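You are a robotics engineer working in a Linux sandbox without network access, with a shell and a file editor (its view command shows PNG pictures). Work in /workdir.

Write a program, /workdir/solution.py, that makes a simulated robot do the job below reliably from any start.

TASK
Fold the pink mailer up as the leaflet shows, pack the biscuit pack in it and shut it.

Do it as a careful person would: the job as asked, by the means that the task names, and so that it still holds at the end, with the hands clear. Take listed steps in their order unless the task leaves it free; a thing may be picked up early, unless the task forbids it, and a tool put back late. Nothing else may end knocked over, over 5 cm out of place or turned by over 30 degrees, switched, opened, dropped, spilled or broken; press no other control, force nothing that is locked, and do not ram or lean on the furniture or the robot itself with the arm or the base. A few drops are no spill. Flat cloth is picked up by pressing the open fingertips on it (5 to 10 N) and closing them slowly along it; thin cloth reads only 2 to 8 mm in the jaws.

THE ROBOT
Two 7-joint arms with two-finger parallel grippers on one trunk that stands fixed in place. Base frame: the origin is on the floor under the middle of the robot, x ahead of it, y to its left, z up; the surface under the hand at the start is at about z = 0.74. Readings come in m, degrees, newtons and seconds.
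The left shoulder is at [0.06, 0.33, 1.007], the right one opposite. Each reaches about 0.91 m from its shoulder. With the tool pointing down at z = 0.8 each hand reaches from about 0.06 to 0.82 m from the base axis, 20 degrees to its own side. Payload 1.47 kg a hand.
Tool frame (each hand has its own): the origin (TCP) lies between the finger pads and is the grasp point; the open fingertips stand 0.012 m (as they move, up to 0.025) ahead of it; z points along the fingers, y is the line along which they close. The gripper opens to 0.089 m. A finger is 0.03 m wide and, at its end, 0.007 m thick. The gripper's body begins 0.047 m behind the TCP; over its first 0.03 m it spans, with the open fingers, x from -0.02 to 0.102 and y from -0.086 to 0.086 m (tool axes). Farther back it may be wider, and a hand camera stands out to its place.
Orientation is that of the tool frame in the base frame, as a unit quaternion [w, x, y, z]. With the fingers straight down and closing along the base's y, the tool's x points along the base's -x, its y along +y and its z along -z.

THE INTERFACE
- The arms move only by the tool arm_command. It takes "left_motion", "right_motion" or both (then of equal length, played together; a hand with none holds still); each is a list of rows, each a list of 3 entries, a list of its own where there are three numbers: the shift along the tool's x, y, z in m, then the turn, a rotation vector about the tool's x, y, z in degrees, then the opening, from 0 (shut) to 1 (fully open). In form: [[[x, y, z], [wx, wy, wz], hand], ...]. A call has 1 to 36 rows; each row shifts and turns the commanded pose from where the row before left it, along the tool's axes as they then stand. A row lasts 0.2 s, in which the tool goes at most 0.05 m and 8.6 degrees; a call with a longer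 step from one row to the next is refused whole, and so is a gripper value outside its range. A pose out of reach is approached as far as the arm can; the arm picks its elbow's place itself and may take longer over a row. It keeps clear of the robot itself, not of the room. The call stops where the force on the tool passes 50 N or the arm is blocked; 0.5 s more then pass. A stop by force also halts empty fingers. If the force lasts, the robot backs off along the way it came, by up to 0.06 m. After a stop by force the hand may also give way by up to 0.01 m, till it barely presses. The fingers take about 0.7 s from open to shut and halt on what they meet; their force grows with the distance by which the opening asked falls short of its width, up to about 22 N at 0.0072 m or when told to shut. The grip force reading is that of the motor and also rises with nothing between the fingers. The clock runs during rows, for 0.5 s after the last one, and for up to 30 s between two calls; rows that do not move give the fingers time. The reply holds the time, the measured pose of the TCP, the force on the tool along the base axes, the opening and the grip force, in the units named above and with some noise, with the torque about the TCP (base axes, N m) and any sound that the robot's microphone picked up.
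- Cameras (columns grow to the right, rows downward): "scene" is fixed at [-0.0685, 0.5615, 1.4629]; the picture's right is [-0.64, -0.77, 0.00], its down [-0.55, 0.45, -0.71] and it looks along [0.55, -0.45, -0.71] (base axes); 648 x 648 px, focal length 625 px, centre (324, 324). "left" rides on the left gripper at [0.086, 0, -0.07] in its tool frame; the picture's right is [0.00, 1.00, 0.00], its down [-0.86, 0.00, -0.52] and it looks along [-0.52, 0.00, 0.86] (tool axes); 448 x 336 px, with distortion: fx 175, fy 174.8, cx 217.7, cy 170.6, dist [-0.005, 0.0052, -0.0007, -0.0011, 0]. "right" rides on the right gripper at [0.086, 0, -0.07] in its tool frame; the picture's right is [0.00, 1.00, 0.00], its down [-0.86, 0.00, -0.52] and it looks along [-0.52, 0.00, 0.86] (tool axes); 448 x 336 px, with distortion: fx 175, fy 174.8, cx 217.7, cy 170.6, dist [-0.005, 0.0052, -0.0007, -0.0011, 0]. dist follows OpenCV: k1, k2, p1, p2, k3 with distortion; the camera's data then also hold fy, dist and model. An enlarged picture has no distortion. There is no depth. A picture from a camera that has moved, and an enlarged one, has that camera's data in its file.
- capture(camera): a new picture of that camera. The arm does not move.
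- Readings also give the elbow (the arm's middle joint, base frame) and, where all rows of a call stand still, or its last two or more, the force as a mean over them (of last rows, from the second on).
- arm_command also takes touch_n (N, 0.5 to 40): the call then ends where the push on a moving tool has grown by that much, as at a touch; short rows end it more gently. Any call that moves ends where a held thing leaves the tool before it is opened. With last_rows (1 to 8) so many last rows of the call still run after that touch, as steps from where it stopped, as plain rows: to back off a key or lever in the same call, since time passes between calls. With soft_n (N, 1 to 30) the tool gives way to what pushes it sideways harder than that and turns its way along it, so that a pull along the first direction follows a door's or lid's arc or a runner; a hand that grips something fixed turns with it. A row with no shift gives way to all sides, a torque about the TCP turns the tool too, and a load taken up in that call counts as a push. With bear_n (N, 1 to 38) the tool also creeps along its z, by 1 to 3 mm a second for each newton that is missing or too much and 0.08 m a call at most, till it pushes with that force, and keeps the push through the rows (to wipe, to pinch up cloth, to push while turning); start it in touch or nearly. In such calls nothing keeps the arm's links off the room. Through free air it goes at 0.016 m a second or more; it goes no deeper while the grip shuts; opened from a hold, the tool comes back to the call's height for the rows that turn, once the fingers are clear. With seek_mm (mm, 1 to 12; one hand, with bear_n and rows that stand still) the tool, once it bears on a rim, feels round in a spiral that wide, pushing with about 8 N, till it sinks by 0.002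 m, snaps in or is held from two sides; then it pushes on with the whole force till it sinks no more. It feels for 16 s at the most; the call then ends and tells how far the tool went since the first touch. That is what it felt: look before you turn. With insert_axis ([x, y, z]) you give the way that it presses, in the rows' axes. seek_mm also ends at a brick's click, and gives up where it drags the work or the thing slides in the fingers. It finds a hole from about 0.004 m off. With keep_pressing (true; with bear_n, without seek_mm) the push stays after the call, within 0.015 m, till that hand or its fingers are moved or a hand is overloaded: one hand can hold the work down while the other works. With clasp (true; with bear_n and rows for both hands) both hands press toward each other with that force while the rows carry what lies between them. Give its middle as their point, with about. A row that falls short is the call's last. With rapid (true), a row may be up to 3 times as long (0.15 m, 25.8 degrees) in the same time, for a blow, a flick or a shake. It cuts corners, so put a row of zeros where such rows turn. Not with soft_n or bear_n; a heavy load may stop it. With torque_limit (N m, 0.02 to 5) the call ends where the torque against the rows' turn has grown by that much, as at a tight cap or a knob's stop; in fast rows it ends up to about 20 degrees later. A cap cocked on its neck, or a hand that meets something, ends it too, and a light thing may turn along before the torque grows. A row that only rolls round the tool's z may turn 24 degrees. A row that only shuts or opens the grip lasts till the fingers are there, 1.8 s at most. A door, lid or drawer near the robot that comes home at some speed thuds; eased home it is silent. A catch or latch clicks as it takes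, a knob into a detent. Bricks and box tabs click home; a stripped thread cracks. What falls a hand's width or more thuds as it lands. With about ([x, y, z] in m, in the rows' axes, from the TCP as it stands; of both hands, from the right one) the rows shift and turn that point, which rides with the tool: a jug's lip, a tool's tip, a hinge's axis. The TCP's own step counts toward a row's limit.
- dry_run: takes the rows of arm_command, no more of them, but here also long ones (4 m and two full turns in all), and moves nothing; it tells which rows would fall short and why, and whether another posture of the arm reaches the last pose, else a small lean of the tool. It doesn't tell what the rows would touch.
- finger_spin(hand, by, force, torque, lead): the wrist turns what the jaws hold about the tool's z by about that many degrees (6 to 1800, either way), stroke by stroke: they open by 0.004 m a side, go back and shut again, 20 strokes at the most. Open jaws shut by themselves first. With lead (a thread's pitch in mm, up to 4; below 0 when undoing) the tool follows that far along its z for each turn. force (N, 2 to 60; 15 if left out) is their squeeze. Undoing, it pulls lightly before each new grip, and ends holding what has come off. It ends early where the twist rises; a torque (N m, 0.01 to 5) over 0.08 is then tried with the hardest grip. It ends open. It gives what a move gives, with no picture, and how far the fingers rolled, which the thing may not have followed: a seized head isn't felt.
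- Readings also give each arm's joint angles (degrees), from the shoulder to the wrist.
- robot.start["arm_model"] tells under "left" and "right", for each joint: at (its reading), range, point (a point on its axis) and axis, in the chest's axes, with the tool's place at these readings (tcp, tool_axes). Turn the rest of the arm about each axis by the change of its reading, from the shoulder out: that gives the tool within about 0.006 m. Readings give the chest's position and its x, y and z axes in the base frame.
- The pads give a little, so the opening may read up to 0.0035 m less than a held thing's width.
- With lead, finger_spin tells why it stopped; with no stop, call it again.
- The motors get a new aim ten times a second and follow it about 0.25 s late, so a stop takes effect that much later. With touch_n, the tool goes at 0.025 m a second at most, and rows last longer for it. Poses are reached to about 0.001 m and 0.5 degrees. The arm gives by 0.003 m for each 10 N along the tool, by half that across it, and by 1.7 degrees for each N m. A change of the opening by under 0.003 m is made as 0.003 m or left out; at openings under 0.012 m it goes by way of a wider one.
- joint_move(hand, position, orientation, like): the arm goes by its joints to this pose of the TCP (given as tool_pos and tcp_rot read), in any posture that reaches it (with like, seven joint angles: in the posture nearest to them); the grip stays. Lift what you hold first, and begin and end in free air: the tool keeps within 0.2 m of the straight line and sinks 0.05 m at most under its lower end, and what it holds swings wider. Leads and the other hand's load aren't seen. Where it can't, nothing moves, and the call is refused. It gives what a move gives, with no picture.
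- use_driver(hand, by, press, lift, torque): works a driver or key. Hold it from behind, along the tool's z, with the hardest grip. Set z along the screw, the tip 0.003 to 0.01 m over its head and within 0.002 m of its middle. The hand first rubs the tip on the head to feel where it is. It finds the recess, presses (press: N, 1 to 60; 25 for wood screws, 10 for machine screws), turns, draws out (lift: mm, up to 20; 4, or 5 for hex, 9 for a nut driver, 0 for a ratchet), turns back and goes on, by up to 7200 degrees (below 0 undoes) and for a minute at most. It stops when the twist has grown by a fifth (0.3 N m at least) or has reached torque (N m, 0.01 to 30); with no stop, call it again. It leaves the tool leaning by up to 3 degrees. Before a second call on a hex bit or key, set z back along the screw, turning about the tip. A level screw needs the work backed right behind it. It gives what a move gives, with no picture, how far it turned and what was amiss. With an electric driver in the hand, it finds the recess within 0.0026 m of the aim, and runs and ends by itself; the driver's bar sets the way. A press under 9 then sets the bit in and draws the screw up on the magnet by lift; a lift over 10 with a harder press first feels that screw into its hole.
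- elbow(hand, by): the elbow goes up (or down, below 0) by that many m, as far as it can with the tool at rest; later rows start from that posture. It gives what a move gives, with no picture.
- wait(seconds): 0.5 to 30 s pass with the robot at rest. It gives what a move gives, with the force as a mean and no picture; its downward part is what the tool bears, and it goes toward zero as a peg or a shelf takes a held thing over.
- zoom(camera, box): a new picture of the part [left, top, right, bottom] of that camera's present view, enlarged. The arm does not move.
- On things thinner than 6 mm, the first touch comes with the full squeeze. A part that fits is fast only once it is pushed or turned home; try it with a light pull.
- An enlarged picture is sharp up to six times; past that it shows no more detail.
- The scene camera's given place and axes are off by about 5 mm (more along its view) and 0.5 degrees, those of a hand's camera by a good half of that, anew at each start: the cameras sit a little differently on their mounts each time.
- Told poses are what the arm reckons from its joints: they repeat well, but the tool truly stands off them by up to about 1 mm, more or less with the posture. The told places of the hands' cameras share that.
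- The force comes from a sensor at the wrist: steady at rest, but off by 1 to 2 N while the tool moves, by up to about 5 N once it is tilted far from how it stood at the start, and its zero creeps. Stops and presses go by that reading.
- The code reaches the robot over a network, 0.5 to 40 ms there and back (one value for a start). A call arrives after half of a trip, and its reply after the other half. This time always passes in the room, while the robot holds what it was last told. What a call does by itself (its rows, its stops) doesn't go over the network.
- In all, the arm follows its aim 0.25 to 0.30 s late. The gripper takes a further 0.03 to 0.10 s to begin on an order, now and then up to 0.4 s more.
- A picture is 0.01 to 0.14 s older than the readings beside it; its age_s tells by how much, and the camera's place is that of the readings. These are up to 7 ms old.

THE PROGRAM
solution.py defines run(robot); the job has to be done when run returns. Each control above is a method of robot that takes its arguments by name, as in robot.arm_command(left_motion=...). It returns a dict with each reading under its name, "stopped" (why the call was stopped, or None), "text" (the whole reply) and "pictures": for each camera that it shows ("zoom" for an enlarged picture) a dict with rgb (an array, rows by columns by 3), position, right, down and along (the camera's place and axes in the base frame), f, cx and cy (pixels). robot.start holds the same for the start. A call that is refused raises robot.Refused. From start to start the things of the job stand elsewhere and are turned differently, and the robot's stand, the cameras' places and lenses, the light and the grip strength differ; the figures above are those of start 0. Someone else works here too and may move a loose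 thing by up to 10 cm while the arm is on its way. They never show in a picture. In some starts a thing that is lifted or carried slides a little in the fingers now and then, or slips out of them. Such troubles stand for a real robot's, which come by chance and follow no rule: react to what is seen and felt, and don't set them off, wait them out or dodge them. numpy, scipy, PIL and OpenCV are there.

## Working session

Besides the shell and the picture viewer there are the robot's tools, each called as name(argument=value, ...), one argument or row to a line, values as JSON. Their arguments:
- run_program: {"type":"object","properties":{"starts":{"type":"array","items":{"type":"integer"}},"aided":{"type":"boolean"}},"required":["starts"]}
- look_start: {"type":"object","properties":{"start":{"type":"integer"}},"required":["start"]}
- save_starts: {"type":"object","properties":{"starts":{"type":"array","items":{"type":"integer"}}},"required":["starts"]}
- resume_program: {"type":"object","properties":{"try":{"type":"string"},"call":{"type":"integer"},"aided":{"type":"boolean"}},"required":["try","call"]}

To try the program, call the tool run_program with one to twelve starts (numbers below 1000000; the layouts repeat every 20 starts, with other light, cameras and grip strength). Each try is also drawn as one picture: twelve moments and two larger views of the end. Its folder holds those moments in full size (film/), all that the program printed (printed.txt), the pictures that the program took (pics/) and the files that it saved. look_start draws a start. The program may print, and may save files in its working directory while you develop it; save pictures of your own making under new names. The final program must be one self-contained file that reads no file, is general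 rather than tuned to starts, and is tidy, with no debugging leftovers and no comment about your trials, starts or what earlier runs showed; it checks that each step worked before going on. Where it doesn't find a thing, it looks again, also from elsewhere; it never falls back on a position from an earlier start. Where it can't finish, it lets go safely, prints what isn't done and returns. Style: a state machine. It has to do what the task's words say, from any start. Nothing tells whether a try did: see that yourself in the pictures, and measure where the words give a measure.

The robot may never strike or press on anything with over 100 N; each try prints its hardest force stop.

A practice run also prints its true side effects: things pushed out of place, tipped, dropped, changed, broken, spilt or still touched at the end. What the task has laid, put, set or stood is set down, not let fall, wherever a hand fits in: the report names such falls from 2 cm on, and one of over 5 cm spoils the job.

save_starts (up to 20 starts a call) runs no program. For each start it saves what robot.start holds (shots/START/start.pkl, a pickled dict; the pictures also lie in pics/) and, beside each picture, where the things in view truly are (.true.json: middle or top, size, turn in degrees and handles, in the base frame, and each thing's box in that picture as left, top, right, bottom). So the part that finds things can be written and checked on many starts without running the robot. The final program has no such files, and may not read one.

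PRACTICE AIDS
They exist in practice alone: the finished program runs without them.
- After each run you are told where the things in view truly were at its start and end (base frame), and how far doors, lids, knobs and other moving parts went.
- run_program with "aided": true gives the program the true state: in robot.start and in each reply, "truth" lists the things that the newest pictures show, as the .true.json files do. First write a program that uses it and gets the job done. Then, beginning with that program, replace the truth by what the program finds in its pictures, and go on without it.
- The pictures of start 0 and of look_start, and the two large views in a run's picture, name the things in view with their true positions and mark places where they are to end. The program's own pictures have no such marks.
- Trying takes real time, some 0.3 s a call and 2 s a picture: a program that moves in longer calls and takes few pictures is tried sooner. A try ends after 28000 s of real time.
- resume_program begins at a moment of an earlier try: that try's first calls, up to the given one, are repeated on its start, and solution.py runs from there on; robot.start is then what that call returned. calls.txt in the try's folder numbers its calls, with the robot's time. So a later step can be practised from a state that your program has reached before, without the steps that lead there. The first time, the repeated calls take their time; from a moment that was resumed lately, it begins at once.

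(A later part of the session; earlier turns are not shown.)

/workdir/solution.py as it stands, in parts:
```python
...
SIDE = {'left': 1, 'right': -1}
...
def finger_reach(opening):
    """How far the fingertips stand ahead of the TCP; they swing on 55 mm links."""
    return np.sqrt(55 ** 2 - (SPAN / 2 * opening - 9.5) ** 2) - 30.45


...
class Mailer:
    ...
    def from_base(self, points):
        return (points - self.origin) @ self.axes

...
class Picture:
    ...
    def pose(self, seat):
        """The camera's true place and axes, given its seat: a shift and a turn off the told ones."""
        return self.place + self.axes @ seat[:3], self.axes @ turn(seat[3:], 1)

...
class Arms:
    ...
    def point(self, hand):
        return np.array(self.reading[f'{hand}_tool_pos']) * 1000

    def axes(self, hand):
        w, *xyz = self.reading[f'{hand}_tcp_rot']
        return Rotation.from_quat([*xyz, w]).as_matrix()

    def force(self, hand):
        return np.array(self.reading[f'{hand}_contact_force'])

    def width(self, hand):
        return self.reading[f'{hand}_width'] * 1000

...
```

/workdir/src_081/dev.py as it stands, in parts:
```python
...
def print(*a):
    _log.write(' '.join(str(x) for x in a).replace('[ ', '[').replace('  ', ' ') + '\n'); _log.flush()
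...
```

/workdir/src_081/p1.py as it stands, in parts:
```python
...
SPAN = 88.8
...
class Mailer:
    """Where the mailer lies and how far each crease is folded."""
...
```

run_program(
  starts=[200,201,202,203,204,205],
)

```text
start 200: the program ran to its end; ended at 643 s after 303 calls; force stops 0; side effects: none; picture: runs/081_start200/film.png
truly, at the start (base frame, m): pink mailer middle [0.37, 0.193, 0.741], turned -100.0 degrees; biscuit pack middle [0.523, -0.147, 0.75], turned 0.0 degrees; pink mailer inside top [0.374, 0.192, 0.743], turned -100.0 degrees; pink mailer left inner wall middle [0.401, 0.369, 0.741], turned to 0.0 degrees (shut 90.0, open 0.0); pink mailer left wall top middle [0.396, 0.34, 0.741], turned to 0.0 degrees (shut 90.0, open 0.0); pink mailer right inner wall middle [0.339, 0.016, 0.741], turned to 0.0 degrees (shut 90.0, open 0.0); pink mailer left outer wall middle [0.39, 0.311, 0.741], turned to -0.0 degrees (shut 90.0, open 0.0); pink mailer left back ear middle [0.466, 0.29, 0.741], turned to 0.0 degrees (shut 90.0, open 0.0); pink mailer right wall top middle [0.344, 0.045, 0.741], turned to 0.0 degrees (shut 90.0, open 0.0); pink mailer right back ear middle [0.427, 0.068, 0.741], turned to 0.0 degrees (shut 90.0, open 0.0); pink mailer right outer wall middle [0.349, 0.075, 0.741], turned to -0.0 degrees (shut 90.0, open 0.0); pink mailer left front ear middle [0.313, 0.317, 0.741], turned to -0.0 degrees (shut 90.0, open 0.0); pink mailer left lid wing middle [0.542, 0.265, 0.741], turned to 0.0 degrees (shut 90.0, open 0.0); pink mailer right lid wing middle [0.507, 0.066, 0.741], turned to 0.0 degrees (shut 90.0, open 0.0); pink mailer right front ear middle [0.274, 0.095, 0.741], turned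 to -0.0 degrees (shut 90.0, open 0.0); pink mailer back wall middle [0.448, 0.179, 0.741], turned to -0.0 degrees (shut 90.0, open 0.0)
truly, at the end (base frame, m): pink mailer middle [0.417, 0.205, 0.741], turned -116.0 degrees; biscuit pack middle [0.412, 0.208, 0.753], turned 65.0 degrees; pink mailer inside top [0.42, 0.204, 0.743], turned -116.0 degrees; pink mailer left wall top middle [0.457, 0.286, 0.795], turned to 81.4 degrees (shut 90.0, open 0.0); pink mailer left front ear middle [0.43, 0.3, 0.767], turned to 89.4 degrees (shut 90.0, open 0.0); pink mailer left outer wall middle [0.458, 0.289, 0.768], turned to 89.5 degrees (shut 90.0, open 0.0); pink mailer left inner wall middle [0.455, 0.283, 0.77], turned to 97.7 degrees (shut 90.0, open 0.0); pink mailer left lid wing middle [0.453, 0.278, 0.773], turned to 94.2 degrees (shut 90.0, open 0.0); pink mailer left back ear middle [0.483, 0.274, 0.766], turned to 89.5 degrees (shut 90.0, open 0.0); pink mailer front wall middle [0.369, 0.229, 0.768], turned to 89.0 degrees (shut 90.0, open 0.0); pink mailer lid middle [0.417, 0.205, 0.792], turned to 91.2 degrees (shut 90.0, open 0.0); pink mailer tuck flap middle [0.372, 0.227, 0.767], turned to 88.3 degrees (shut 90.0, open 0.0); pink mailer right wall top middle [0.377, 0.124, 0.795], turned to 80.6 degrees (shut 90.0, open 0.0); pink mailer right back ear middle [0.403, 0.112, 0.766], turned to 89.5 degrees (shut 90.0, open 0.0); pink mailer right outer wall middle [0.376, 0.122, 0.768], turned to 89.5 degrees (shut 90.0, open 0.0); pink mailer right inner wall middle [0.379, 0.128, 0.77], turned to 98.5 degrees (shut 90.0, open 0.0)
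truly, parts that move: pink mailer left inner wall turns from 90 (shut) to 0 (open) degrees: 0 at the start, 0 to 109 on the way, 97.7 at the end; pink mailer left wall top turns from 90 (shut) to 0 (open) degrees: 0 at the start, 0 to 99.3 on the way, 81.4 at the end; pink mailer right inner wall turns from 90 (shut) to 0 (open) degrees: 0 at the start, 0 to 109.9 on the way, 98.5 at the end; pink mailer left outer wall turns from 90 (shut) to 0 (open) degrees: -0 at the start, -0 to 90.5 on the way, 89.5 at the end; pink mailer left back ear turns from 90 (shut) to 0 (open) degrees: 0 at the start, -37.8 to 160.3 on the way, 89.5 at the end; pink mailer right wall top turns from 90 (shut) to 0 (open) degrees: 0 at the start, 0 to 97.6 on the way, 80.6 at the end; pink mailer right back ear turns from 90 (shut) to 0 (open) degrees: 0 at the start, -37.8 to 165.2 on the way, 89.5 at the end; pink mailer right outer wall turns from 90 (shut) to 0 (open) degrees: -0 at the start, -0.1 to 90.6 on the way, 89.5 at the end
The mailer is folded, packed and shut.

start 201: the program ran to its end; ended at 647 s after 297 calls; force stops 0; side effects: none; picture: runs/081_start201/film.png
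truly, at the start (base frame, m): pink mailer middle [0.406, 0.167, 0.741], turned -64.0 degrees; biscuit pack middle [0.547, -0.172, 0.75], turned 123.0 degrees; pink mailer inside top [0.41, 0.169, 0.743], turned -64.0 degrees; pink mailer left back ear middle [0.426, 0.303, 0.741], turned to 0.0 degrees (shut 90.0, open 0.0); pink mailer left lid wing middle [0.502, 0.328, 0.741], turned to 0.0 degrees (shut 90.0, open 0.0); pink mailer left outer wall middle [0.353, 0.275, 0.741], turned to -0.0 degrees (shut 90.0, open 0.0); pink mailer left wall top middle [0.34, 0.302, 0.741], turned to 0.0 degrees (shut 90.0, open 0.0); pink mailer left inner wall middle [0.327, 0.328, 0.741], turned to 0.0 degrees (shut 90.0, open 0.0); pink mailer back wall middle [0.477, 0.202, 0.741], turned to -0.0 degrees (shut 90.0, open 0.0); pink mailer lid middle [0.546, 0.237, 0.741], turned to -0.0 degrees (shut 90.0, open 0.0); pink mailer left front ear middle [0.287, 0.234, 0.741], turned to -0.0 degrees (shut 90.0, open 0.0); pink mailer tuck flap middle [0.612, 0.269, 0.741], turned to -0.0 degrees (shut 90.0, open 0.0); pink mailer front wall middle [0.336, 0.132, 0.741], turned to 0.0 degrees (shut 90.0, open 0.0); pink mailer right front ear middle [0.386, 0.032, 0.741], turned to -0.0 degrees (shut 90.0, open 0.0); pink mailer right inner wall middle [0.486, 0.007, 0.741], turned to 0.0 degrees (shut 90.0, open 0.0); pink mailer right lid wing middle [0.592, 0.146, 0.741], turned to 0.0 degrees (shut 90.0, open 0.0)
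truly, at the end (base frame, m): pink mailer middle [0.452, 0.207, 0.741], turned -113.0 degrees; biscuit pack middle [0.448, 0.208, 0.753], turned 68.0 degrees; pink mailer inside top [0.456, 0.205, 0.743], turned -113.0 degrees; pink mailer left wall top middle [0.487, 0.29, 0.795], turned to 81.1 degrees (shut 90.0, open 0.0); pink mailer left front ear middle [0.459, 0.302, 0.767], turned to 89.5 degrees (shut 90.0, open 0.0); pink mailer left outer wall middle [0.488, 0.293, 0.768], turned to 89.5 degrees (shut 90.0, open 0.0); pink mailer left lid wing middle [0.483, 0.281, 0.775], turned to 94.7 degrees (shut 90.0, open 0.0); pink mailer left inner wall middle [0.485, 0.287, 0.77], turned to 98.0 degrees (shut 90.0, open 0.0); pink mailer left back ear middle [0.513, 0.279, 0.766], turned to 89.5 degrees (shut 90.0, open 0.0); pink mailer tuck flap middle [0.406, 0.226, 0.77], turned to 90.4 degrees (shut 90.0, open 0.0); pink mailer front wall middle [0.403, 0.227, 0.768], turned to 89.0 degrees (shut 90.0, open 0.0); pink mailer lid middle [0.452, 0.207, 0.794], turned to 89.1 degrees (shut 90.0, open 0.0); pink mailer right wall top middle [0.417, 0.124, 0.795], turned to 81.2 degrees (shut 90.0, open 0.0); pink mailer right back ear middle [0.444, 0.113, 0.766], turned to 89.5 degrees (shut 90.0, open 0.0); pink mailer right outer wall middle [0.416, 0.121, 0.768], turned to 89.5 degrees (shut 90.0, open 0.0); pink mailer right inner wall middle [0.419, 0.127, 0.77], turned to 98.0 degrees (shut 90.0, open 0.0)
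truly, parts that move: pink mailer left back ear turns from 90 (shut) to 0 (open) degrees: 0 at the start, -39.6 to 162.3 on the way, 89.5 at the end; pink mailer left lid wing turns from 90 (shut) to 0 (open) degrees: 0 at the start, 0 to 163.4 on the way, 94.7 at the end; pink mailer left outer wall turns from 90 (shut) to 0 (open) degrees: -0 at the start, -0 to 90.6 on the way, 89.5 at the end; pink mailer left wall top turns from 90 (shut) to 0 (open) degrees: 0 at the start, 0 to 99.2 on the way, 81.1 at the end; pink mailer left inner wall turns from 90 (shut) to 0 (open) degrees: 0 at the start, 0 to 109.3 on the way, 98 at the end; pink mailer back wall turns from 90 (shut) to 0 (open) degrees: -0 at the start, -0 to 151.2 on the way, 91.4 at the end; pink mailer lid turns from 90 (shut) to 0 (open) degrees: -0 at the start, -49 to 89.1 on the way, 89.1 at the end; pink mailer left front ear turns from 90 (shut) to 0 (open) degrees: -0 at the start, -18.3 to 162.2 on the way, 89.5 at the end
The mailer is folded, packed and shut.

start 202: the program ran to its end; ended at 649 s after 304 calls; force stops 0; side effects: none; picture: runs/081_start202/film.png
truly, at the start (base frame, m): pink mailer middle [0.346, 0.139, 0.741], turned -103.0 degrees; biscuit pack middle [0.544, -0.138, 0.75], turned -103.0 degrees; pink mailer inside top [0.35, 0.138, 0.743], turned -103.0 degrees; pink mailer right lid wing middle [0.476, 0.005, 0.741], turned to 0.0 degrees (shut 90.0, open 0.0); pink mailer right back ear middle [0.396, 0.011, 0.741], turned to 0.0 degrees (shut 90.0, open 0.0); pink mailer right inner wall middle [0.306, -0.036, 0.741], turned to 0.0 degrees (shut 90.0, open 0.0); pink mailer right wall top middle [0.312, -0.007, 0.741],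 turned to 0.0 degrees (shut 90.0, open 0.0); pink mailer right outer wall middle [0.319, 0.022, 0.741], turned to -0.0 degrees (shut 90.0, open 0.0); pink mailer left back ear middle [0.447, 0.231, 0.741], turned to 0.0 degrees (shut 90.0, open 0.0); pink mailer left outer wall middle [0.373, 0.256, 0.741], turned to -0.0 degrees (shut 90.0, open 0.0); pink mailer left wall top middle [0.38, 0.285, 0.741], turned to 0.0 degrees (shut 90.0, open 0.0); pink mailer lid middle [0.498, 0.103, 0.741], turned to -0.0 degrees (shut 90.0, open 0.0); pink mailer back wall middle [0.423, 0.121, 0.741], turned to -0.0 degrees (shut 90.0, open 0.0); pink mailer left inner wall middle [0.386, 0.313, 0.741], turned to 0.0 degrees (shut 90.0, open 0.0); pink mailer left lid wing middle [0.522, 0.202, 0.741], turned to 0.0 degrees (shut 90.0, open 0.0); pink mailer tuck flap middle [0.57, 0.087, 0.741], turned to -0.0 degrees (shut 90.0, open 0.0)
truly, at the end (base frame, m): pink mailer middle [0.391, 0.204, 0.741], turned -114.0 degrees; biscuit pack middle [0.388, 0.206, 0.753], turned -115.0 degrees; pink mailer inside top [0.395, 0.203, 0.743], turned -114.0 degrees; pink mailer left wall top middle [0.427, 0.287, 0.795], turned to 81.1 degrees (shut 90.0, open 0.0); pink mailer left front ear middle [0.4, 0.299, 0.767], turned to 89.4 degrees (shut 90.0, open 0.0); pink mailer left outer wall middle [0.429, 0.29, 0.768], turned to 89.5 degrees (shut 90.0, open 0.0); pink mailer left inner wall middle [0.426, 0.283, 0.77], turned to 98.1 degrees (shut 90.0, open 0.0); pink mailer left lid wing middle [0.424, 0.278, 0.773], turned to 95.2 degrees (shut 90.0, open 0.0); pink mailer left back ear middle [0.454, 0.275, 0.766], turned to 89.5 degrees (shut 90.0, open 0.0); pink mailer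 lid middle [0.392, 0.204, 0.792], turned to 91.5 degrees (shut 90.0, open 0.0); pink mailer front wall middle [0.343, 0.226, 0.768], turned to 89.3 degrees (shut 90.0, open 0.0); pink mailer tuck flap middle [0.345, 0.224, 0.767], turned to 88.0 degrees (shut 90.0, open 0.0); pink mailer right wall top middle [0.355, 0.122, 0.795], turned to 80.9 degrees (shut 90.0, open 0.0); pink mailer right back ear middle [0.381, 0.11, 0.766], turned to 89.5 degrees (shut 90.0, open 0.0); pink mailer back wall middle [0.439, 0.183, 0.768], turned to 91.1 degrees (shut 90.0, open 0.0); pink mailer right outer wall middle [0.353, 0.119, 0.768], turned to 89.5 degrees (shut 90.0, open 0.0)
truly, parts that move: pink mailer right lid wing turns from 90 (shut) to 0 (open) degrees: 0 at the start, 0 to 160.9 on the way, 93.3 at the end; pink mailer right back ear turns from 90 (shut) to 0 (open) degrees: 0 at the start, -41.9 to 163.3 on the way, 89.5 at the end; pink mailer right inner wall turns from 90 (shut) to 0 (open) degrees: 0 at the start, 0 to 108.7 on the way, 98.2 at the end; pink mailer right wall top turns from 90 (shut) to 0 (open) degrees: 0 at the start, 0 to 98.6 on the way, 80.9 at the end; pink mailer right outer wall turns from 90 (shut) to 0 (open) degrees: -0 at the start, -0.2 to 90.6 on the way, 89.5 at the end; pink mailer left back ear turns from 90 (shut) to 0 (open) degrees: 0 at the start, -41.9 to 160.3 on the way, 89.5 at the end; pink mailer left outer wall turns from 90 (shut) to 0 (open) degrees: -0 at the start, -0 to 90.5 on the way, 89.5 at the end; pink mailer left wall top turns from 90 (shut) to 0 (open) degrees: 0 at the start, 0 to 99.2 on the way, 81.1 at the end
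The mailer is folded, packed and shut.

start 203: the program ran to its end; ended at 665 s after 317 calls; force stops 0; side effects: none; picture: runs/081_start203/film.png
truly, at the start (base frame, m): pink mailer middle [0.411, 0.172, 0.741], turned -96.0 degrees; biscuit pack middle [0.588, -0.084, 0.75], turned 129.0 degrees; pink mailer inside top [0.415, 0.172, 0.743], turned -96.0 degrees; pink mailer left outer wall middle [0.423, 0.291, 0.741], turned to -0.0 degrees (shut 90.0, open 0.0); pink mailer left wall top middle [0.426, 0.321, 0.741], turned to 0.0 degrees (shut 90.0, open 0.0); pink mailer left front ear middle [0.345, 0.292, 0.741], turned to -0.0 degrees (shut 90.0, open 0.0); pink mailer left back ear middle [0.5, 0.276, 0.741], turned to 0.0 degrees (shut 90.0, open 0.0); pink mailer left inner wall middle [0.429, 0.35, 0.741], turned to 0.0 degrees (shut 90.0, open 0.0); pink mailer front wall middle [0.333, 0.18, 0.741], turned to -0.0 degrees (shut 90.0, open 0.0); pink mailer back wall middle [0.49, 0.164, 0.741], turned to -0.0 degrees (shut 90.0, open 0.0); pink mailer left lid wing middle [0.578, 0.257, 0.741], turned to 0.0 degrees (shut 90.0, open 0.0); pink mailer right inner wall middle [0.393, -0.006, 0.741], turned to 0.0 degrees (shut 90.0, open 0.0); pink mailer lid middle [0.567, 0.156, 0.741], turned to -0.0 degrees (shut 90.0, open 0.0); pink mailer right wall top middle [0.396, 0.023, 0.741], turned to 0.0 degrees (shut 90.0, open 0.0); pink mailer right back ear middle [0.477, 0.052, 0.741], turned to 0.0 degrees (shut 90.0, open 0.0); pink mailer right outer wall middle [0.399, 0.053, 0.741], turned to -0.0 degrees (shut 90.0, open 0.0)
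truly, at the end (base frame, m): pink mailer middle [0.452, 0.207, 0.741], turned -117.0 degrees; biscuit pack middle [0.449, 0.211, 0.753], turned 64.0 degrees; pink mailer inside top [0.456, 0.205, 0.743], turned -117.0 degrees; pink mailer left wall top middle [0.493, 0.287, 0.795], turned to 80.8 degrees (shut 90.0, open 0.0); pink mailer left front ear middle [0.466, 0.301, 0.767], turned to 89.5 degrees (shut 90.0, open 0.0); pink mailer left outer wall middle [0.494, 0.29, 0.768], turned to 89.5 degrees (shut 90.0, open 0.0); pink mailer left lid wing middle [0.489, 0.279, 0.773], turned to 92.5 degrees (shut 90.0, open 0.0); pink mailer left inner wall middle [0.491, 0.284, 0.77], turned to 98.4 degrees (shut 90.0, open 0.0); pink mailer left back ear middle [0.519, 0.274, 0.766], turned to 89.5 degrees (shut 90.0, open 0.0); pink mailer front wall middle [0.405, 0.231, 0.768], turned to 89.1 degrees (shut 90.0, open 0.0); pink mailer tuck flap middle [0.408, 0.229, 0.767], turned to 88.3 degrees (shut 90.0, open 0.0); pink mailer lid middle [0.452, 0.206, 0.792], turned to 91.2 degrees (shut 90.0, open 0.0); pink mailer right wall top middle [0.411, 0.126, 0.795], turned to 81.4 degrees (shut 90.0, open 0.0); pink mailer right back ear middle [0.437, 0.113, 0.766], turned to 89.5 degrees (shut 90.0, open 0.0); pink mailer right outer wall middle [0.41, 0.123, 0.768], turned to 89.5 degrees (shut 90.0, open 0.0); pink mailer right inner wall middle [0.413, 0.13, 0.77], turned to 97.7 degrees (shut 90.0, open 0.0)
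truly, parts that move: pink mailer left outer wall turns from 90 (shut) to 0 (open) degrees: -0 at the start, -0 to 90.5 on the way, 89.5 at the end; pink mailer left wall top turns from 90 (shut) to 0 (open) degrees: 0 at the start, 0 to 99.2 on the way, 80.8 at the end; pink mailer left front ear turns from 90 (shut) to 0 (open) degrees: -0 at the start, -25.2 to 159.8 on the way, 89.5 at the end; pink mailer left back ear turns from 90 (shut) to 0 (open) degrees: 0 at the start, -41.5 to 161.3 on the way, 89.5 at the end; pink mailer left inner wall turns from 90 (shut) to 0 (open) degrees: 0 at the start, 0 to 109 on the way, 98.4 at the end; pink mailer front wall turns from 90 (shut) to 0 (open) degrees: -0 at the start, -0.1 to 145.3 on the way, 89.1 at the end; pink mailer back wall turns from 90 (shut) to 0 (open) degrees: -0 at the start, -0 to 151.7 on the way, 91.4 at the end; pink mailer left lid wing turns from 90 (shut) to 0 (open) degrees: 0 at the start, 0 to 159.8 on the way, 92.5 at the end
The mailer is folded, packed and shut.

start 204: the program ran to its end; ended at 626 s after 295 calls; force stops 0; side effects: none; picture: runs/081_start204/film.png
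truly, at the start (base frame, m): pink mailer middle [0.387, 0.172, 0.741], turned -93.0 degrees; biscuit pack middle [0.534, -0.123, 0.75], turned -159.0 degrees; pink mailer inside top [0.391, 0.172, 0.743], turned -93.0 degrees; pink mailer right inner wall middle [0.377, -0.007, 0.741], turned to 0.0 degrees (shut 90.0, open 0.0); pink mailer right back ear middle [0.458, 0.055, 0.741], turned to 0.0 degrees (shut 90.0, open 0.0); pink mailer right wall top middle [0.379, 0.022, 0.741], turned to 0.0 degrees (shut 90.0, open 0.0); pink mailer left front ear middle [0.315, 0.289, 0.741], turned to -0.0 degrees (shut 90.0, open 0.0); pink mailer left outer wall middle [0.393, 0.292, 0.741], turned to -0.0 degrees (shut 90.0, open 0.0); pink mailer left wall top middle [0.395, 0.322, 0.741], turned to 0.0 degrees (shut 90.0, open 0.0); pink mailer left inner wall middle [0.396, 0.351, 0.741], turned to 0.0 degrees (shut 90.0, open 0.0); pink mailer right outer wall middle [0.38, 0.052, 0.741], turned to -0.0 degrees (shut 90.0, open 0.0); pink mailer right lid wing middle [0.538, 0.062, 0.741], turned to 0.0 degrees (shut 90.0, open 0.0); pink mailer left back ear middle [0.47, 0.28, 0.741], turned to 0.0 degrees (shut 90.0, open 0.0); pink mailer front wall middle [0.308, 0.176, 0.741], turned to -0.0 degrees (shut 90.0, open 0.0); pink mailer right front ear middle [0.303, 0.064, 0.741], turned to -0.0 degrees (shut 90.0, open 0.0); pink mailer back wall middle [0.466, 0.168, 0.741], turned to -0.0 degrees (shut 90.0, open 0.0)
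truly, at the end (base frame, m): pink mailer middle [0.439, 0.208, 0.741], turned -114.0 degrees; biscuit pack middle [0.433, 0.209, 0.753], turned -114.0 degrees; pink mailer inside top [0.442, 0.206, 0.743], turned -114.0 degrees; pink mailer left wall top middle [0.476, 0.29, 0.795], turned to 81.1 degrees (shut 90.0, open 0.0); pink mailer left front ear middle [0.449, 0.303, 0.767], turned to 89.4 degrees (shut 90.0, open 0.0); pink mailer left outer wall middle [0.477, 0.293, 0.768], turned to 89.5 degrees (shut 90.0, open 0.0); pink mailer left inner wall middle [0.474, 0.287, 0.77], turned to 98.0 degrees (shut 90.0, open 0.0); pink mailer left lid wing middle [0.473, 0.281, 0.773], turned to 93.4 degrees (shut 90.0, open 0.0); pink mailer left back ear middle [0.503, 0.278, 0.766], turned to 89.5 degrees (shut 90.0, open 0.0); pink mailer front wall middle [0.391, 0.23, 0.768], turned to 89.3 degrees (shut 90.0, open 0.0); pink mailer tuck flap middle [0.393, 0.229, 0.767], turned to 88.0 degrees (shut 90.0, open 0.0); pink mailer lid middle [0.439, 0.208, 0.792], turned to 91.5 degrees (shut 90.0, open 0.0); pink mailer right wall top middle [0.402, 0.126, 0.795], turned to 81.3 degrees (shut 90.0, open 0.0); pink mailer right back ear middle [0.428, 0.114, 0.766], turned to 89.5 degrees (shut 90.0, open 0.0); pink mailer right outer wall middle [0.4, 0.123, 0.768], turned to 89.5 degrees (shut 90.0, open 0.0); pink mailer right inner wall middle [0.403, 0.129, 0.77], turned to 97.8 degrees (shut 90.0, open 0.0)
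truly, parts that move: pink mailer right inner wall turns from 90 (shut) to 0 (open) degrees: 0 at the start, 0 to 109.8 on the way, 97.8 at the end; pink mailer right back ear turns from 90 (shut) to 0 (open) degrees: 0 at the start, -36.8 to 165.2 on the way, 89.5 at the end; pink mailer right wall top turns from 90 (shut) to 0 (open) degrees: 0 at the start, 0 to 97.6 on the way, 81.3 at the end; pink mailer left front ear turns from 90 (shut) to 0 (open) degrees: -0 at the start, -27.9 to 159.5 on the way, 89.4 at the end; pink mailer left outer wall turns from 90 (shut) to 0 (open) degrees: -0 at the start, -0 to 90.5 on the way, 89.5 at the end; pink mailer left wall top turns from 90 (shut) to 0 (open) degrees: 0 at the start, 0 to 99.1 on the way, 81.1 at the end; pink mailer left inner wall turns from 90 (shut) to 0 (open) degrees: 0 at the start, 0 to 110.1 on the way, 98 at the end; pink mailer right outer wall turns from 90 (shut) to 0 (open) degrees: -0 at the start, -0.1 to 90.6 on the way, 89.5 at the end
The mailer is folded, packed and shut.

start 205: the program ran to its end; ended at 818 s after 415 calls; force stops 0; side effects: none; picture: runs/081_start205/film.png
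truly, at the start (base frame, m): pink mailer middle [0.34, 0.161, 0.741], turned -86.0 degrees; biscuit pack middle [0.497, -0.123, 0.75], turned 128.0 degrees; pink mailer inside top [0.344, 0.161, 0.743], turned -86.0 degrees; pink mailer left back ear middle [0.41, 0.278, 0.741], turned to 0.0 degrees (shut 90.0, open 0.0); pink mailer left outer wall middle [0.332, 0.281, 0.741], turned to -0.0 degrees (shut 90.0, open 0.0); pink mailer left wall top middle [0.33, 0.31, 0.741], turned to 0.0 degrees (shut 90.0, open 0.0); pink mailer back wall middle [0.419, 0.166, 0.741], turned to -0.0 degrees (shut 90.0, open 0.0); pink mailer left lid wing middle [0.49, 0.272, 0.741], turned to 0.0 degrees (shut 90.0, open 0.0); pink mailer left inner wall middle [0.328, 0.34, 0.741], turned to 0.0 degrees (shut 90.0, open 0.0); pink mailer left front ear middle [0.255, 0.268, 0.741], turned to -0.0 degrees (shut 90.0, open 0.0); pink mailer lid middle [0.496, 0.171, 0.741], turned to -0.0 degrees (shut 90.0, open 0.0); pink mailer right inner wall middle [0.351, -0.018, 0.741], turned to 0.0 degrees (shut 90.0, open 0.0); pink mailer front wall middle [0.261, 0.156, 0.741], turned to -0.0 degrees (shut 90.0, open 0.0); pink mailer right wall top middle [0.349, 0.011, 0.741], turned to 0.0 degrees (shut 90.0, open 0.0); pink mailer right outer wall middle [0.347, 0.041, 0.741], turned to -0.0 degrees (shut 90.0, open 0.0); pink mailer tuck flap middle [0.569, 0.176, 0.741], turned to -0.0 degrees (shut 90.0, open 0.0)
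truly, at the end (base frame, m): pink mailer middle [0.387, 0.205, 0.741], turned -120.0 degrees; biscuit pack middle [0.383, 0.21, 0.753], turned 60.0 degrees; pink mailer inside top [0.39, 0.203, 0.743], turned -120.0 degrees; pink mailer left wall top middle [0.432, 0.283, 0.795], turned to 80.9 degrees (shut 90.0, open 0.0); pink mailer left front ear middle [0.406, 0.298, 0.767], turned to 89.4 degrees (shut 90.0, open 0.0); pink mailer left outer wall middle [0.434, 0.286, 0.768], turned to 89.5 degrees (shut 90.0, open 0.0); pink mailer left inner wall middle [0.43, 0.28, 0.77], turned to 98.2 degrees (shut 90.0, open 0.0); pink mailer left lid wing middle [0.428, 0.276, 0.773], turned to 92.0 degrees (shut 90.0, open 0.0); pink mailer left back ear middle [0.457, 0.269, 0.766], turned to 89.5 degrees (shut 90.0, open 0.0); pink mailer lid middle [0.387, 0.205, 0.792], turned to 91.4 degrees (shut 90.0, open 0.0); pink mailer front wall middle [0.341, 0.232, 0.768], turned to 89.2 degrees (shut 90.0, open 0.0); pink mailer tuck flap middle [0.344, 0.23, 0.767], turned to 88.1 degrees (shut 90.0, open 0.0); pink mailer right wall top middle [0.341, 0.127, 0.795], turned to 80.8 degrees (shut 90.0, open 0.0); pink mailer right back ear middle [0.367, 0.113, 0.766], turned to 89.5 degrees (shut 90.0, open 0.0); pink mailer back wall middle [0.432, 0.179, 0.768], turned to 91.2 degrees (shut 90.0, open 0.0); pink mailer right outer wall middle [0.34, 0.125, 0.768], turned to 89.5 degrees (shut 90.0, open 0.0)
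truly, parts that move: pink mailer left back ear turns from 90 (shut) to 0 (open) degrees: 0 at the start, -48.8 to 159.6 on the way, 89.5 at the end; pink mailer left outer wall turns from 90 (shut) to 0 (open) degrees: -0 at the start, -0 to 90.4 on the way, 89.5 at the end; pink mailer left wall top turns from 90 (shut) to 0 (open) degrees: 0 at the start, 0 to 99 on the way, 80.9 at the end; pink mailer back wall turns from 90 (shut) to 0 (open) degrees: -0 at the start, -0 to 153.6 on the way, 91.2 at the end; pink mailer left lid wing turns from 90 (shut) to 0 (open) degrees: 0 at the start, 0 to 158.9 on the way, 92 at the end; pink mailer left inner wall turns from 90 (shut) to 0 (open) degrees: 0 at the start, 0 to 109.9 on the way, 98.2 at the end; pink mailer left front ear turns from 90 (shut) to 0 (open) degrees: -0 at the start, -23.9 to 159.9 on the way, 89.4 at the end; pink mailer lid turns from 90 (shut) to 0 (open) degrees: -0 at the start, -48.3 to 91.4 on the way, 91.4 at the end
Setback in "crease back": the finger finds no hold on the front edge
Setback in "crease back": the finger finds no hold on the front edge
Setback in "crease back": the finger finds no hold on the front edge
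The mailer is folded, packed and shut.
```

```bash
cd /workdir; cp solution.py final_081.py; cat > h6.py <<'E'
def HOOK(job):
    arms = job.arms; mv = arms.move; en = job.engage
    def move(hand, *steps, **k):
        mv(hand, *steps, **k)
        if ENG[0]:
            m = job.mailer; g = arms.goal[hand]; y = g.axes[:, 1] * np.sign(g.axes[:, 1] @ m.axes[:, 0]) * arms.width(hand) / 2
            tip = arms.point(hand) + arms.axes(hand)[:, 2] * finger_reach(g.opening) - y
            job.robot.capture(camera='scene')
            print('    ', job.robot.n, m.from_base(tip), 'give', m.axes.T @ (arms.point(hand) - g.point), *[(m.axes.T @ arms.force(x)) for x in SIDE], 'true', m.from_base(np.r_[job.robot.pose()[:2], 0])[:2], 'level', job.level)
    def engage(*a):
        ENG[0] = 1
        try: return en(*a)
        finally: ENG[0] = 0
    arms.move = move; job.engage = engage
ENG = [0]
E
./B "$(cat h6.py)" 'STOP_AT=lambda s,j: s[0]=="fold_front"'
```

```text
(no output)
```

run_program(
  starts=[205],
  aided=true,
)

```text
start 205: the program ran to its end; ended at 91 s after 70 calls; force stops 0; side effects: mailer is still touched; picture: runs/082_start205/film.png
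truly, at the start (base frame, m): pink mailer middle [0.34, 0.161, 0.741], turned -86.0 degrees; biscuit pack middle [0.497, -0.123, 0.75], turned 128.0 degrees; pink mailer inside top [0.344, 0.161, 0.743], turned -86.0 degrees; pink mailer left back ear middle [0.41, 0.278, 0.741], turned to 0.0 degrees (shut 90.0, open 0.0); pink mailer left outer wall middle [0.332, 0.281, 0.741], turned to -0.0 degrees (shut 90.0, open 0.0); pink mailer left wall top middle [0.33, 0.31, 0.741], turned to 0.0 degrees (shut 90.0, open 0.0); pink mailer back wall middle [0.419, 0.166, 0.741], turned to -0.0 degrees (shut 90.0, open 0.0); pink mailer left lid wing middle [0.49, 0.272, 0.741], turned to 0.0 degrees (shut 90.0, open 0.0); pink mailer left inner wall middle [0.328, 0.34, 0.741], turned to 0.0 degrees (shut 90.0, open 0.0); pink mailer left front ear middle [0.255, 0.268, 0.741], turned to -0.0 degrees (shut 90.0, open 0.0); pink mailer lid middle [0.496, 0.171, 0.741], turned to -0.0 degrees (shut 90.0, open 0.0); pink mailer right inner wall middle [0.351, -0.018, 0.741], turned to 0.0 degrees (shut 90.0, open 0.0); pink mailer front wall middle [0.261, 0.156, 0.741], turned to -0.0 degrees (shut 90.0, open 0.0); pink mailer right wall top middle [0.349, 0.011, 0.741], turned to 0.0 degrees (shut 90.0, open 0.0); pink mailer right outer wall middle [0.347, 0.041, 0.741], turned to -0.0 degrees (shut 90.0, open 0.0); pink mailer tuck flap middle [0.569, 0.176, 0.741], turned to -0.0 degrees (shut 90.0, open 0.0)
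truly, at the end (base frame, m): pink mailer middle [0.337, 0.162, 0.741], turned -86.0 degrees; biscuit pack middle [0.497, -0.123, 0.75], turned 128.0 degrees; pink mailer inside top [0.341, 0.162, 0.743], turned -86.0 degrees; pink mailer left outer wall middle [0.329, 0.281, 0.742], turned to 0.4 degrees (shut 90.0, open 0.0); pink mailer left back ear middle [0.406, 0.279, 0.749], turned to 0.0 degrees (shut 90.0, open 0.0); pink mailer left wall top middle [0.327, 0.311, 0.742], turned to -0.0 degrees (shut 90.0, open 0.0); pink mailer back wall middle [0.415, 0.167, 0.75], turned to 18.6 degrees (shut 90.0, open 0.0); pink mailer left inner wall middle [0.325, 0.34, 0.742], turned to -0.0 degrees (shut 90.0, open 0.0); pink mailer left front ear middle [0.254, 0.269, 0.75], turned to -0.0 degrees (shut 90.0, open 0.0); pink mailer left lid wing middle [0.482, 0.273, 0.775], turned to 0.0 degrees (shut 90.0, open 0.0); pink mailer front wall middle [0.26, 0.157, 0.75], turned to 19.0 degrees (shut 90.0, open 0.0); pink mailer lid middle [0.488, 0.172, 0.775], turned to -0.0 degrees (shut 90.0, open 0.0); pink mailer right front ear middle [0.269, 0.044, 0.75], turned to 0.0 degrees (shut 90.0, open 0.0); pink mailer right outer wall middle [0.345, 0.042, 0.742], turned to 0.6 degrees (shut 90.0, open 0.0); pink mailer right wall top middle [0.347, 0.012, 0.742], turned to -0.0 degrees (shut 90.0, open 0.0); pink mailer right back ear middle [0.421, 0.054, 0.75], turned to 0.6 degrees (shut 90.0, open 0.0)
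truly, parts that move: pink mailer left back ear turns from 90 (shut) to 0 (open) degrees: 0 at the start, 0 to 0.1 on the way, 0 at the end; pink mailer left outer wall turns from 90 (shut) to 0 (open) degrees: -0 at the start, -0 to 2.7 on the way, 0.4 at the end; pink mailer left wall top turns from 90 (shut) to 0 (open) degrees: 0 at the start, 0 to 0 on the way, -0 at the end; pink mailer back wall turns from 90 (shut) to 0 (open) degrees: -0 at the start, -0 to 51.2 on the way, 18.6 at the end; pink mailer left lid wing turns from 90 (shut) to 0 (open) degrees: 0 at the start, 0 to 0 on the way, 0 at the end; pink mailer left inner wall turns from 90 (shut) to 0 (open) degrees: 0 at the start, 0 to 0 on the way, -0 at the end; pink mailer left front ear turns from 90 (shut) to 0 (open) degrees: -0 at the start, -0 to -0 on the way, -0 at the end; pink mailer lid turns from 90 (shut) to 0 (open) degrees: -0 at the start, -0 to 0.2 on the way, -0 at the end
```

```bash
cd /workdir && cut -c1-170 runs/082_start205/log.txt | head -80
```

```text
 search True 3 340 161 4 e[0.9 -1.6 -0.2] 2544/223 
== survey call 3 t=0
 calib 340 161 4 e[0.3 0.6 -1.1] 2544/223 
== crease_back call 20 t=28
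 look 30 339 161 4 e[1.1 -0.8 -1.3] 1156/285 F=-0-0 B=0-0
   32 [-93.8 -66.6  6.3] give [-0.4 -0.6 0.3] [2.6 -1.1 25.8] [-0.1 0.1 -0.2] true [-1.1 0.8] level None
   34 [-94. -66.2  3. ] give [-0.6 -0.2 0.5] [2.8 -1.2 25.3] [-0.3 0.4 0.7] true [-1.1 0.8] level None
   36 [-94.2 -66.1  2.7] give [-0.5 -0.2 1.3] [2.7 -1.3 25.1] [-2.1 1.  2.1] true [-1.1 0.8] level None
   38 [-110.2 -66.1  0.9] give [0.2 -0.1 -0. ] [2.7 -1.2 25.3] [0. 0. 0.] true [-1.1 0.8] level -0.5499999999999998
   40 [-103.7 -65.3  -0.4] give [-4.4 0.7 0.4] [2.8 -1.2 24.9] [-7.2 0.5 1.4] true [-1.1 0.8] level -0.5499999999999998
   42 [-103.7 -65.3  -0.5] give [-5.7 0.7 0.3] [2.8 -1.3 25. ] [-8.7 0.8 1.6] true [-1.1 0.8] level -0.5499999999999998
 look 53 339 161 4 e[0.3 -1. -1.3] 1241/380 F=1-1 B=19+0
== crease_front call 53 t=70
 look 55 339 161 4 e[0.2 -1. -1.3] 1244/382 F=1-1 B=19+0
   57 [-110.2 -66.2  0.8] give [0.3 -0.2 -0.1] [5. -0.6 24.8] [-0.2 0.2 -0.1] true [-0.2 1. ] level -0.5499999999999998
   59 [-104.  -65.6  -0.8] give [-7.5 0.4 -0. ] [5.3 -0.6 24.6] [-10.6 -0.8  2.9] true [-0.2 1. ] level -0.5499999999999998
   61 [-103.9 -65.6  -0.9] give [-8.8 0.5 -0. ] [5.4 -0.7 24.3] [-13.5 -2.  3.9] true [-0.2 1. ] level -0.5499999999999998
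 look 70 337 162 4 e[-0.5 -1.6 -1.1] 1372/405 F=19+1 B=19+0
== fold_front call 70 t=91
end t=91 337 162 4 t0 B=19 F=19
```

```bash
cd /workdir && ls runs/081_start205 runs/081_start205/pics | head -50 | tr '\n' ' '; sed -n 20,62p runs/081_start205/calls.txt | tr '\n' ';'; echo; sed -n 20,45p runs/081_start204/calls.txt | tr '\n' ';'
```

```text
runs/081_start205: calls.txt film film.png pics printed.txt solution.py  runs/081_start205/pics: 000_left.json 000_left.png 000_right.json 000_right.png 000_scene.json 000_scene.png 001_zoom.json 001_zoom.png 002_zoom.json 002_zoom.png 003_zoom.json 003_zoom.png 009_zoom.json 009_zoom.png 013_zoom.json 013_zoom.png 017_zoom.json 017_zoom.png 020_zoom.json 020_zoom.png 024_zoom.json 024_zoom.png 038_zoom.json 038_zoom.png 039_zoom.json 039_zoom.png 059_zoom.json 059_zoom.png 060_zoom.json 060_zoom.png 061_zoom.json 061_zoom.png 067_zoom.json 067_zoom.png 068_zoom.json 068_zoom.png 086_zoom.json 086_zoom.png 087_zoom.json 087_zoom.png 105_zoom.json 20 26.0 s zoom;21 28.8 s joint_move;22 29.6 s arm_command;23 31.5 s arm_command;24 33.4 s arm_command;25 35.0 s arm_command;26 36.5 s arm_command;27 38.0 s arm_command;28 39.6 s arm_command;29 42.1 s joint_move;30 43.2 s arm_command;31 43.2 s zoom;32 43.2 s zoom;33 46.0 s arm_command;34 47.1 s arm_command;35 48.5 s arm_command;36 51.0 s arm_command;37 52.1 s arm_command;38 53.3 s arm_command;39 54.4 s arm_command;40 55.5 s arm_command;41 58.1 s arm_command;42 60.5 s joint_move;43 61.6 s arm_command;44 64.6 s arm_command;45 66.3 s arm_command;46 70.4 s joint_move;47 71.1 s arm_command;48 71.1 s zoom;49 71.1 s zoom;50 71.1 s zoom;51 74.3 s joint_move;52 75.0 s arm_command;53 77.1 s joint_move;54 78.6 s arm_command;55 78.6 s zoom;56 78.6 s zoom;57 82.4 s joint_move;58 83.9 s arm_command;59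 86.0 s joint_move;60 87.5 s arm_command;61 91.7 s joint_move;62 92.4 s arm_command;
20 28.5 s zoom;21 31.1 s joint_move;22 31.8 s arm_command;23 33.7 s arm_command;24 35.7 s arm_command;25 37.2 s arm_command;26 38.8 s arm_command;27 41.4 s joint_move;28 42.5 s arm_command;29 42.5 s zoom;30 42.5 s zoom;31 45.1 s arm_command;32 46.3 s arm_command;33 47.6 s arm_command;34 50.2 s arm_command;35 54.7 s arm_command;36 56.3 s arm_command;37 57.4 s arm_command;38 59.1 s arm_command;39 60.9 s arm_command;40 62.8 s arm_command;41 64.4 s arm_command;42 65.9 s arm_command;43 65.9 s zoom;44 65.9 s zoom;45 67.0 s zoom;
```

```bash
cd /workdir && cat src/p1.py > solution.py && cat >> solution.py <<'E'
def run(robot):
    r = robot.start; np.set_printoptions(precision=1, suppress=True)
    t = robot.capture(camera='scene')['truth']; t = t['things'] if isinstance(t, dict) else t
    x = [x for x in t if x['name'] == 'pink mailer'][0]; m = Mailer(x['centre'][0] * 1000, x['centre'][1] * 1000, x['yaw'] + 90)
    print(x['centre'], x['yaw'])
    for h in SIDE:
        w, *xyz = r[h + '_tcp_rot']; R = Rotation.from_quat([*xyz, w]).as_matrix(); wd = r[h + '_width'] * 1000
        y = R[:, 1] * np.sign(R[:, 1] @ m.axes[:, 0]) * wd / 2
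        print(h, m.from_base(np.array(r[h + '_tool_pos']) * 1000 + R[:, 2] * finger_reach(wd / SPAN) - y), wd, m.axes.T @ r[h + '_contact_force'])
E
```

```text
(no output)
```

resume_program(
  try="081_start205",
  call=36,
  aided=true,
)

```text
start 205: the program ran to its end; ended at 51 s after 1 calls; force stops 0; side effects: mailer front is still touched; mailer back is still touched; picture: runs/083_start205/film.png
truly, at the start (base frame, m): pink mailer middle [0.34, 0.161, 0.741], turned -86.0 degrees; biscuit pack middle [0.497, -0.123, 0.75], turned 128.0 degrees; pink mailer inside top [0.344, 0.161, 0.743], turned -86.0 degrees; pink mailer left back ear middle [0.41, 0.278, 0.741], turned to 0.0 degrees (shut 90.0, open 0.0); pink mailer left outer wall middle [0.332, 0.281, 0.741], turned to -0.0 degrees (shut 90.0, open 0.0); pink mailer left wall top middle [0.33, 0.31, 0.741], turned to 0.0 degrees (shut 90.0, open 0.0); pink mailer back wall middle [0.419, 0.166, 0.741], turned to -0.0 degrees (shut 90.0, open 0.0); pink mailer left lid wing middle [0.49, 0.272, 0.741], turned to 0.0 degrees (shut 90.0, open 0.0); pink mailer left inner wall middle [0.328, 0.34, 0.741], turned to 0.0 degrees (shut 90.0, open 0.0); pink mailer left front ear middle [0.255, 0.268, 0.741], turned to -0.0 degrees (shut 90.0, open 0.0); pink mailer lid middle [0.496, 0.171, 0.741], turned to -0.0 degrees (shut 90.0, open 0.0); pink mailer right inner wall middle [0.351, -0.018, 0.741], turned to 0.0 degrees (shut 90.0, open 0.0); pink mailer front wall middle [0.261, 0.156, 0.741], turned to -0.0 degrees (shut 90.0, open 0.0); pink mailer right wall top middle [0.349, 0.011, 0.741], turned to 0.0 degrees (shut 90.0, open 0.0); pink mailer right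 outer wall middle [0.347, 0.041, 0.741], turned to -0.0 degrees (shut 90.0, open 0.0); pink mailer tuck flap middle [0.569, 0.176, 0.741], turned to -0.0 degrees (shut 90.0, open 0.0)
truly, at the end (base frame, m): pink mailer middle [0.339, 0.161, 0.742], turned -86.0 degrees; biscuit pack middle [0.497, -0.123, 0.75], turned 128.0 degrees; pink mailer inside top [0.343, 0.161, 0.743], turned -86.0 degrees; pink mailer back wall middle [0.418, 0.166, 0.741], turned to 0.0 degrees (shut 90.0, open 0.0); pink mailer right front ear middle [0.269, 0.043, 0.742], turned to 0.0 degrees (shut 90.0, open 0.0); pink mailer front wall middle [0.261, 0.156, 0.742], turned to -0.1 degrees (shut 90.0, open 0.0); pink mailer right back ear middle [0.424, 0.054, 0.742], turned to 0.1 degrees (shut 90.0, open 0.0); pink mailer lid middle [0.496, 0.171, 0.741], turned to 0.1 degrees (shut 90.0, open 0.0); pink mailer right lid wing middle [0.503, 0.07, 0.742], turned to 0.1 degrees (shut 90.0, open 0.0); pink mailer right outer wall middle [0.347, 0.041, 0.742], turned to 0.0 degrees (shut 90.0, open 0.0); pink mailer right wall top middle [0.349, 0.011, 0.742], turned to -0.0 degrees (shut 90.0, open 0.0); pink mailer right inner wall middle [0.351, -0.018, 0.742], turned to -0.0 degrees (shut 90.0, open 0.0); pink mailer tuck flap middle [0.569, 0.176, 0.742], turned to -0.0 degrees (shut 90.0, open 0.0); pink mailer left back ear middle [0.41, 0.278, 0.742], turned to 0.1 degrees (shut 90.0, open 0.0); pink mailer left lid wing middle [0.49, 0.272, 0.742], turned to 0.0 degrees (shut 90.0, open 0.0); pink mailer left front ear middle [0.255, 0.268, 0.742], turned to -0.0 degrees (shut 90.0, open 0.0)
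truly, parts that move: pink mailer left back ear turns from 90 (shut) to 0 (open) degrees: 0 at the start, 0 to 0.1 on the way, 0.1 at the end; pink mailer left outer wall turns from 90 (shut) to 0 (open) degrees: -0 at the start, -0 to -0 on the way, -0 at the end; pink mailer left wall top turns from 90 (shut) to 0 (open) degrees: 0 at the start, 0 to 0 on the way, 0 at the end; pink mailer back wall turns from 90 (shut) to 0 (open) degrees: -0 at the start, -0 to -0 on the way, 0 at the end; pink mailer left lid wing turns from 90 (shut) to 0 (open) degrees: 0 at the start, 0 to 0 on the way, 0 at the end; pink mailer left inner wall turns from 90 (shut) to 0 (open) degrees: 0 at the start, 0 to 0 on the way, 0 at the end; pink mailer left front ear turns from 90 (shut) to 0 (open) degrees: -0 at the start, -0 to -0 on the way, -0 at the end; pink mailer lid turns from 90 (shut) to 0 (open) degrees: -0 at the start, -0 to 0.1 on the way, 0.1 at the end
[0.339, 0.161, 0.742] -86.0
left [ 71.7 -58.8   4.8] 0.0 [ 4.6 -1.1 24.2]
right [-100.1  -63.2    2.7] 45.6 [-2.5  0.2  3.8]
```

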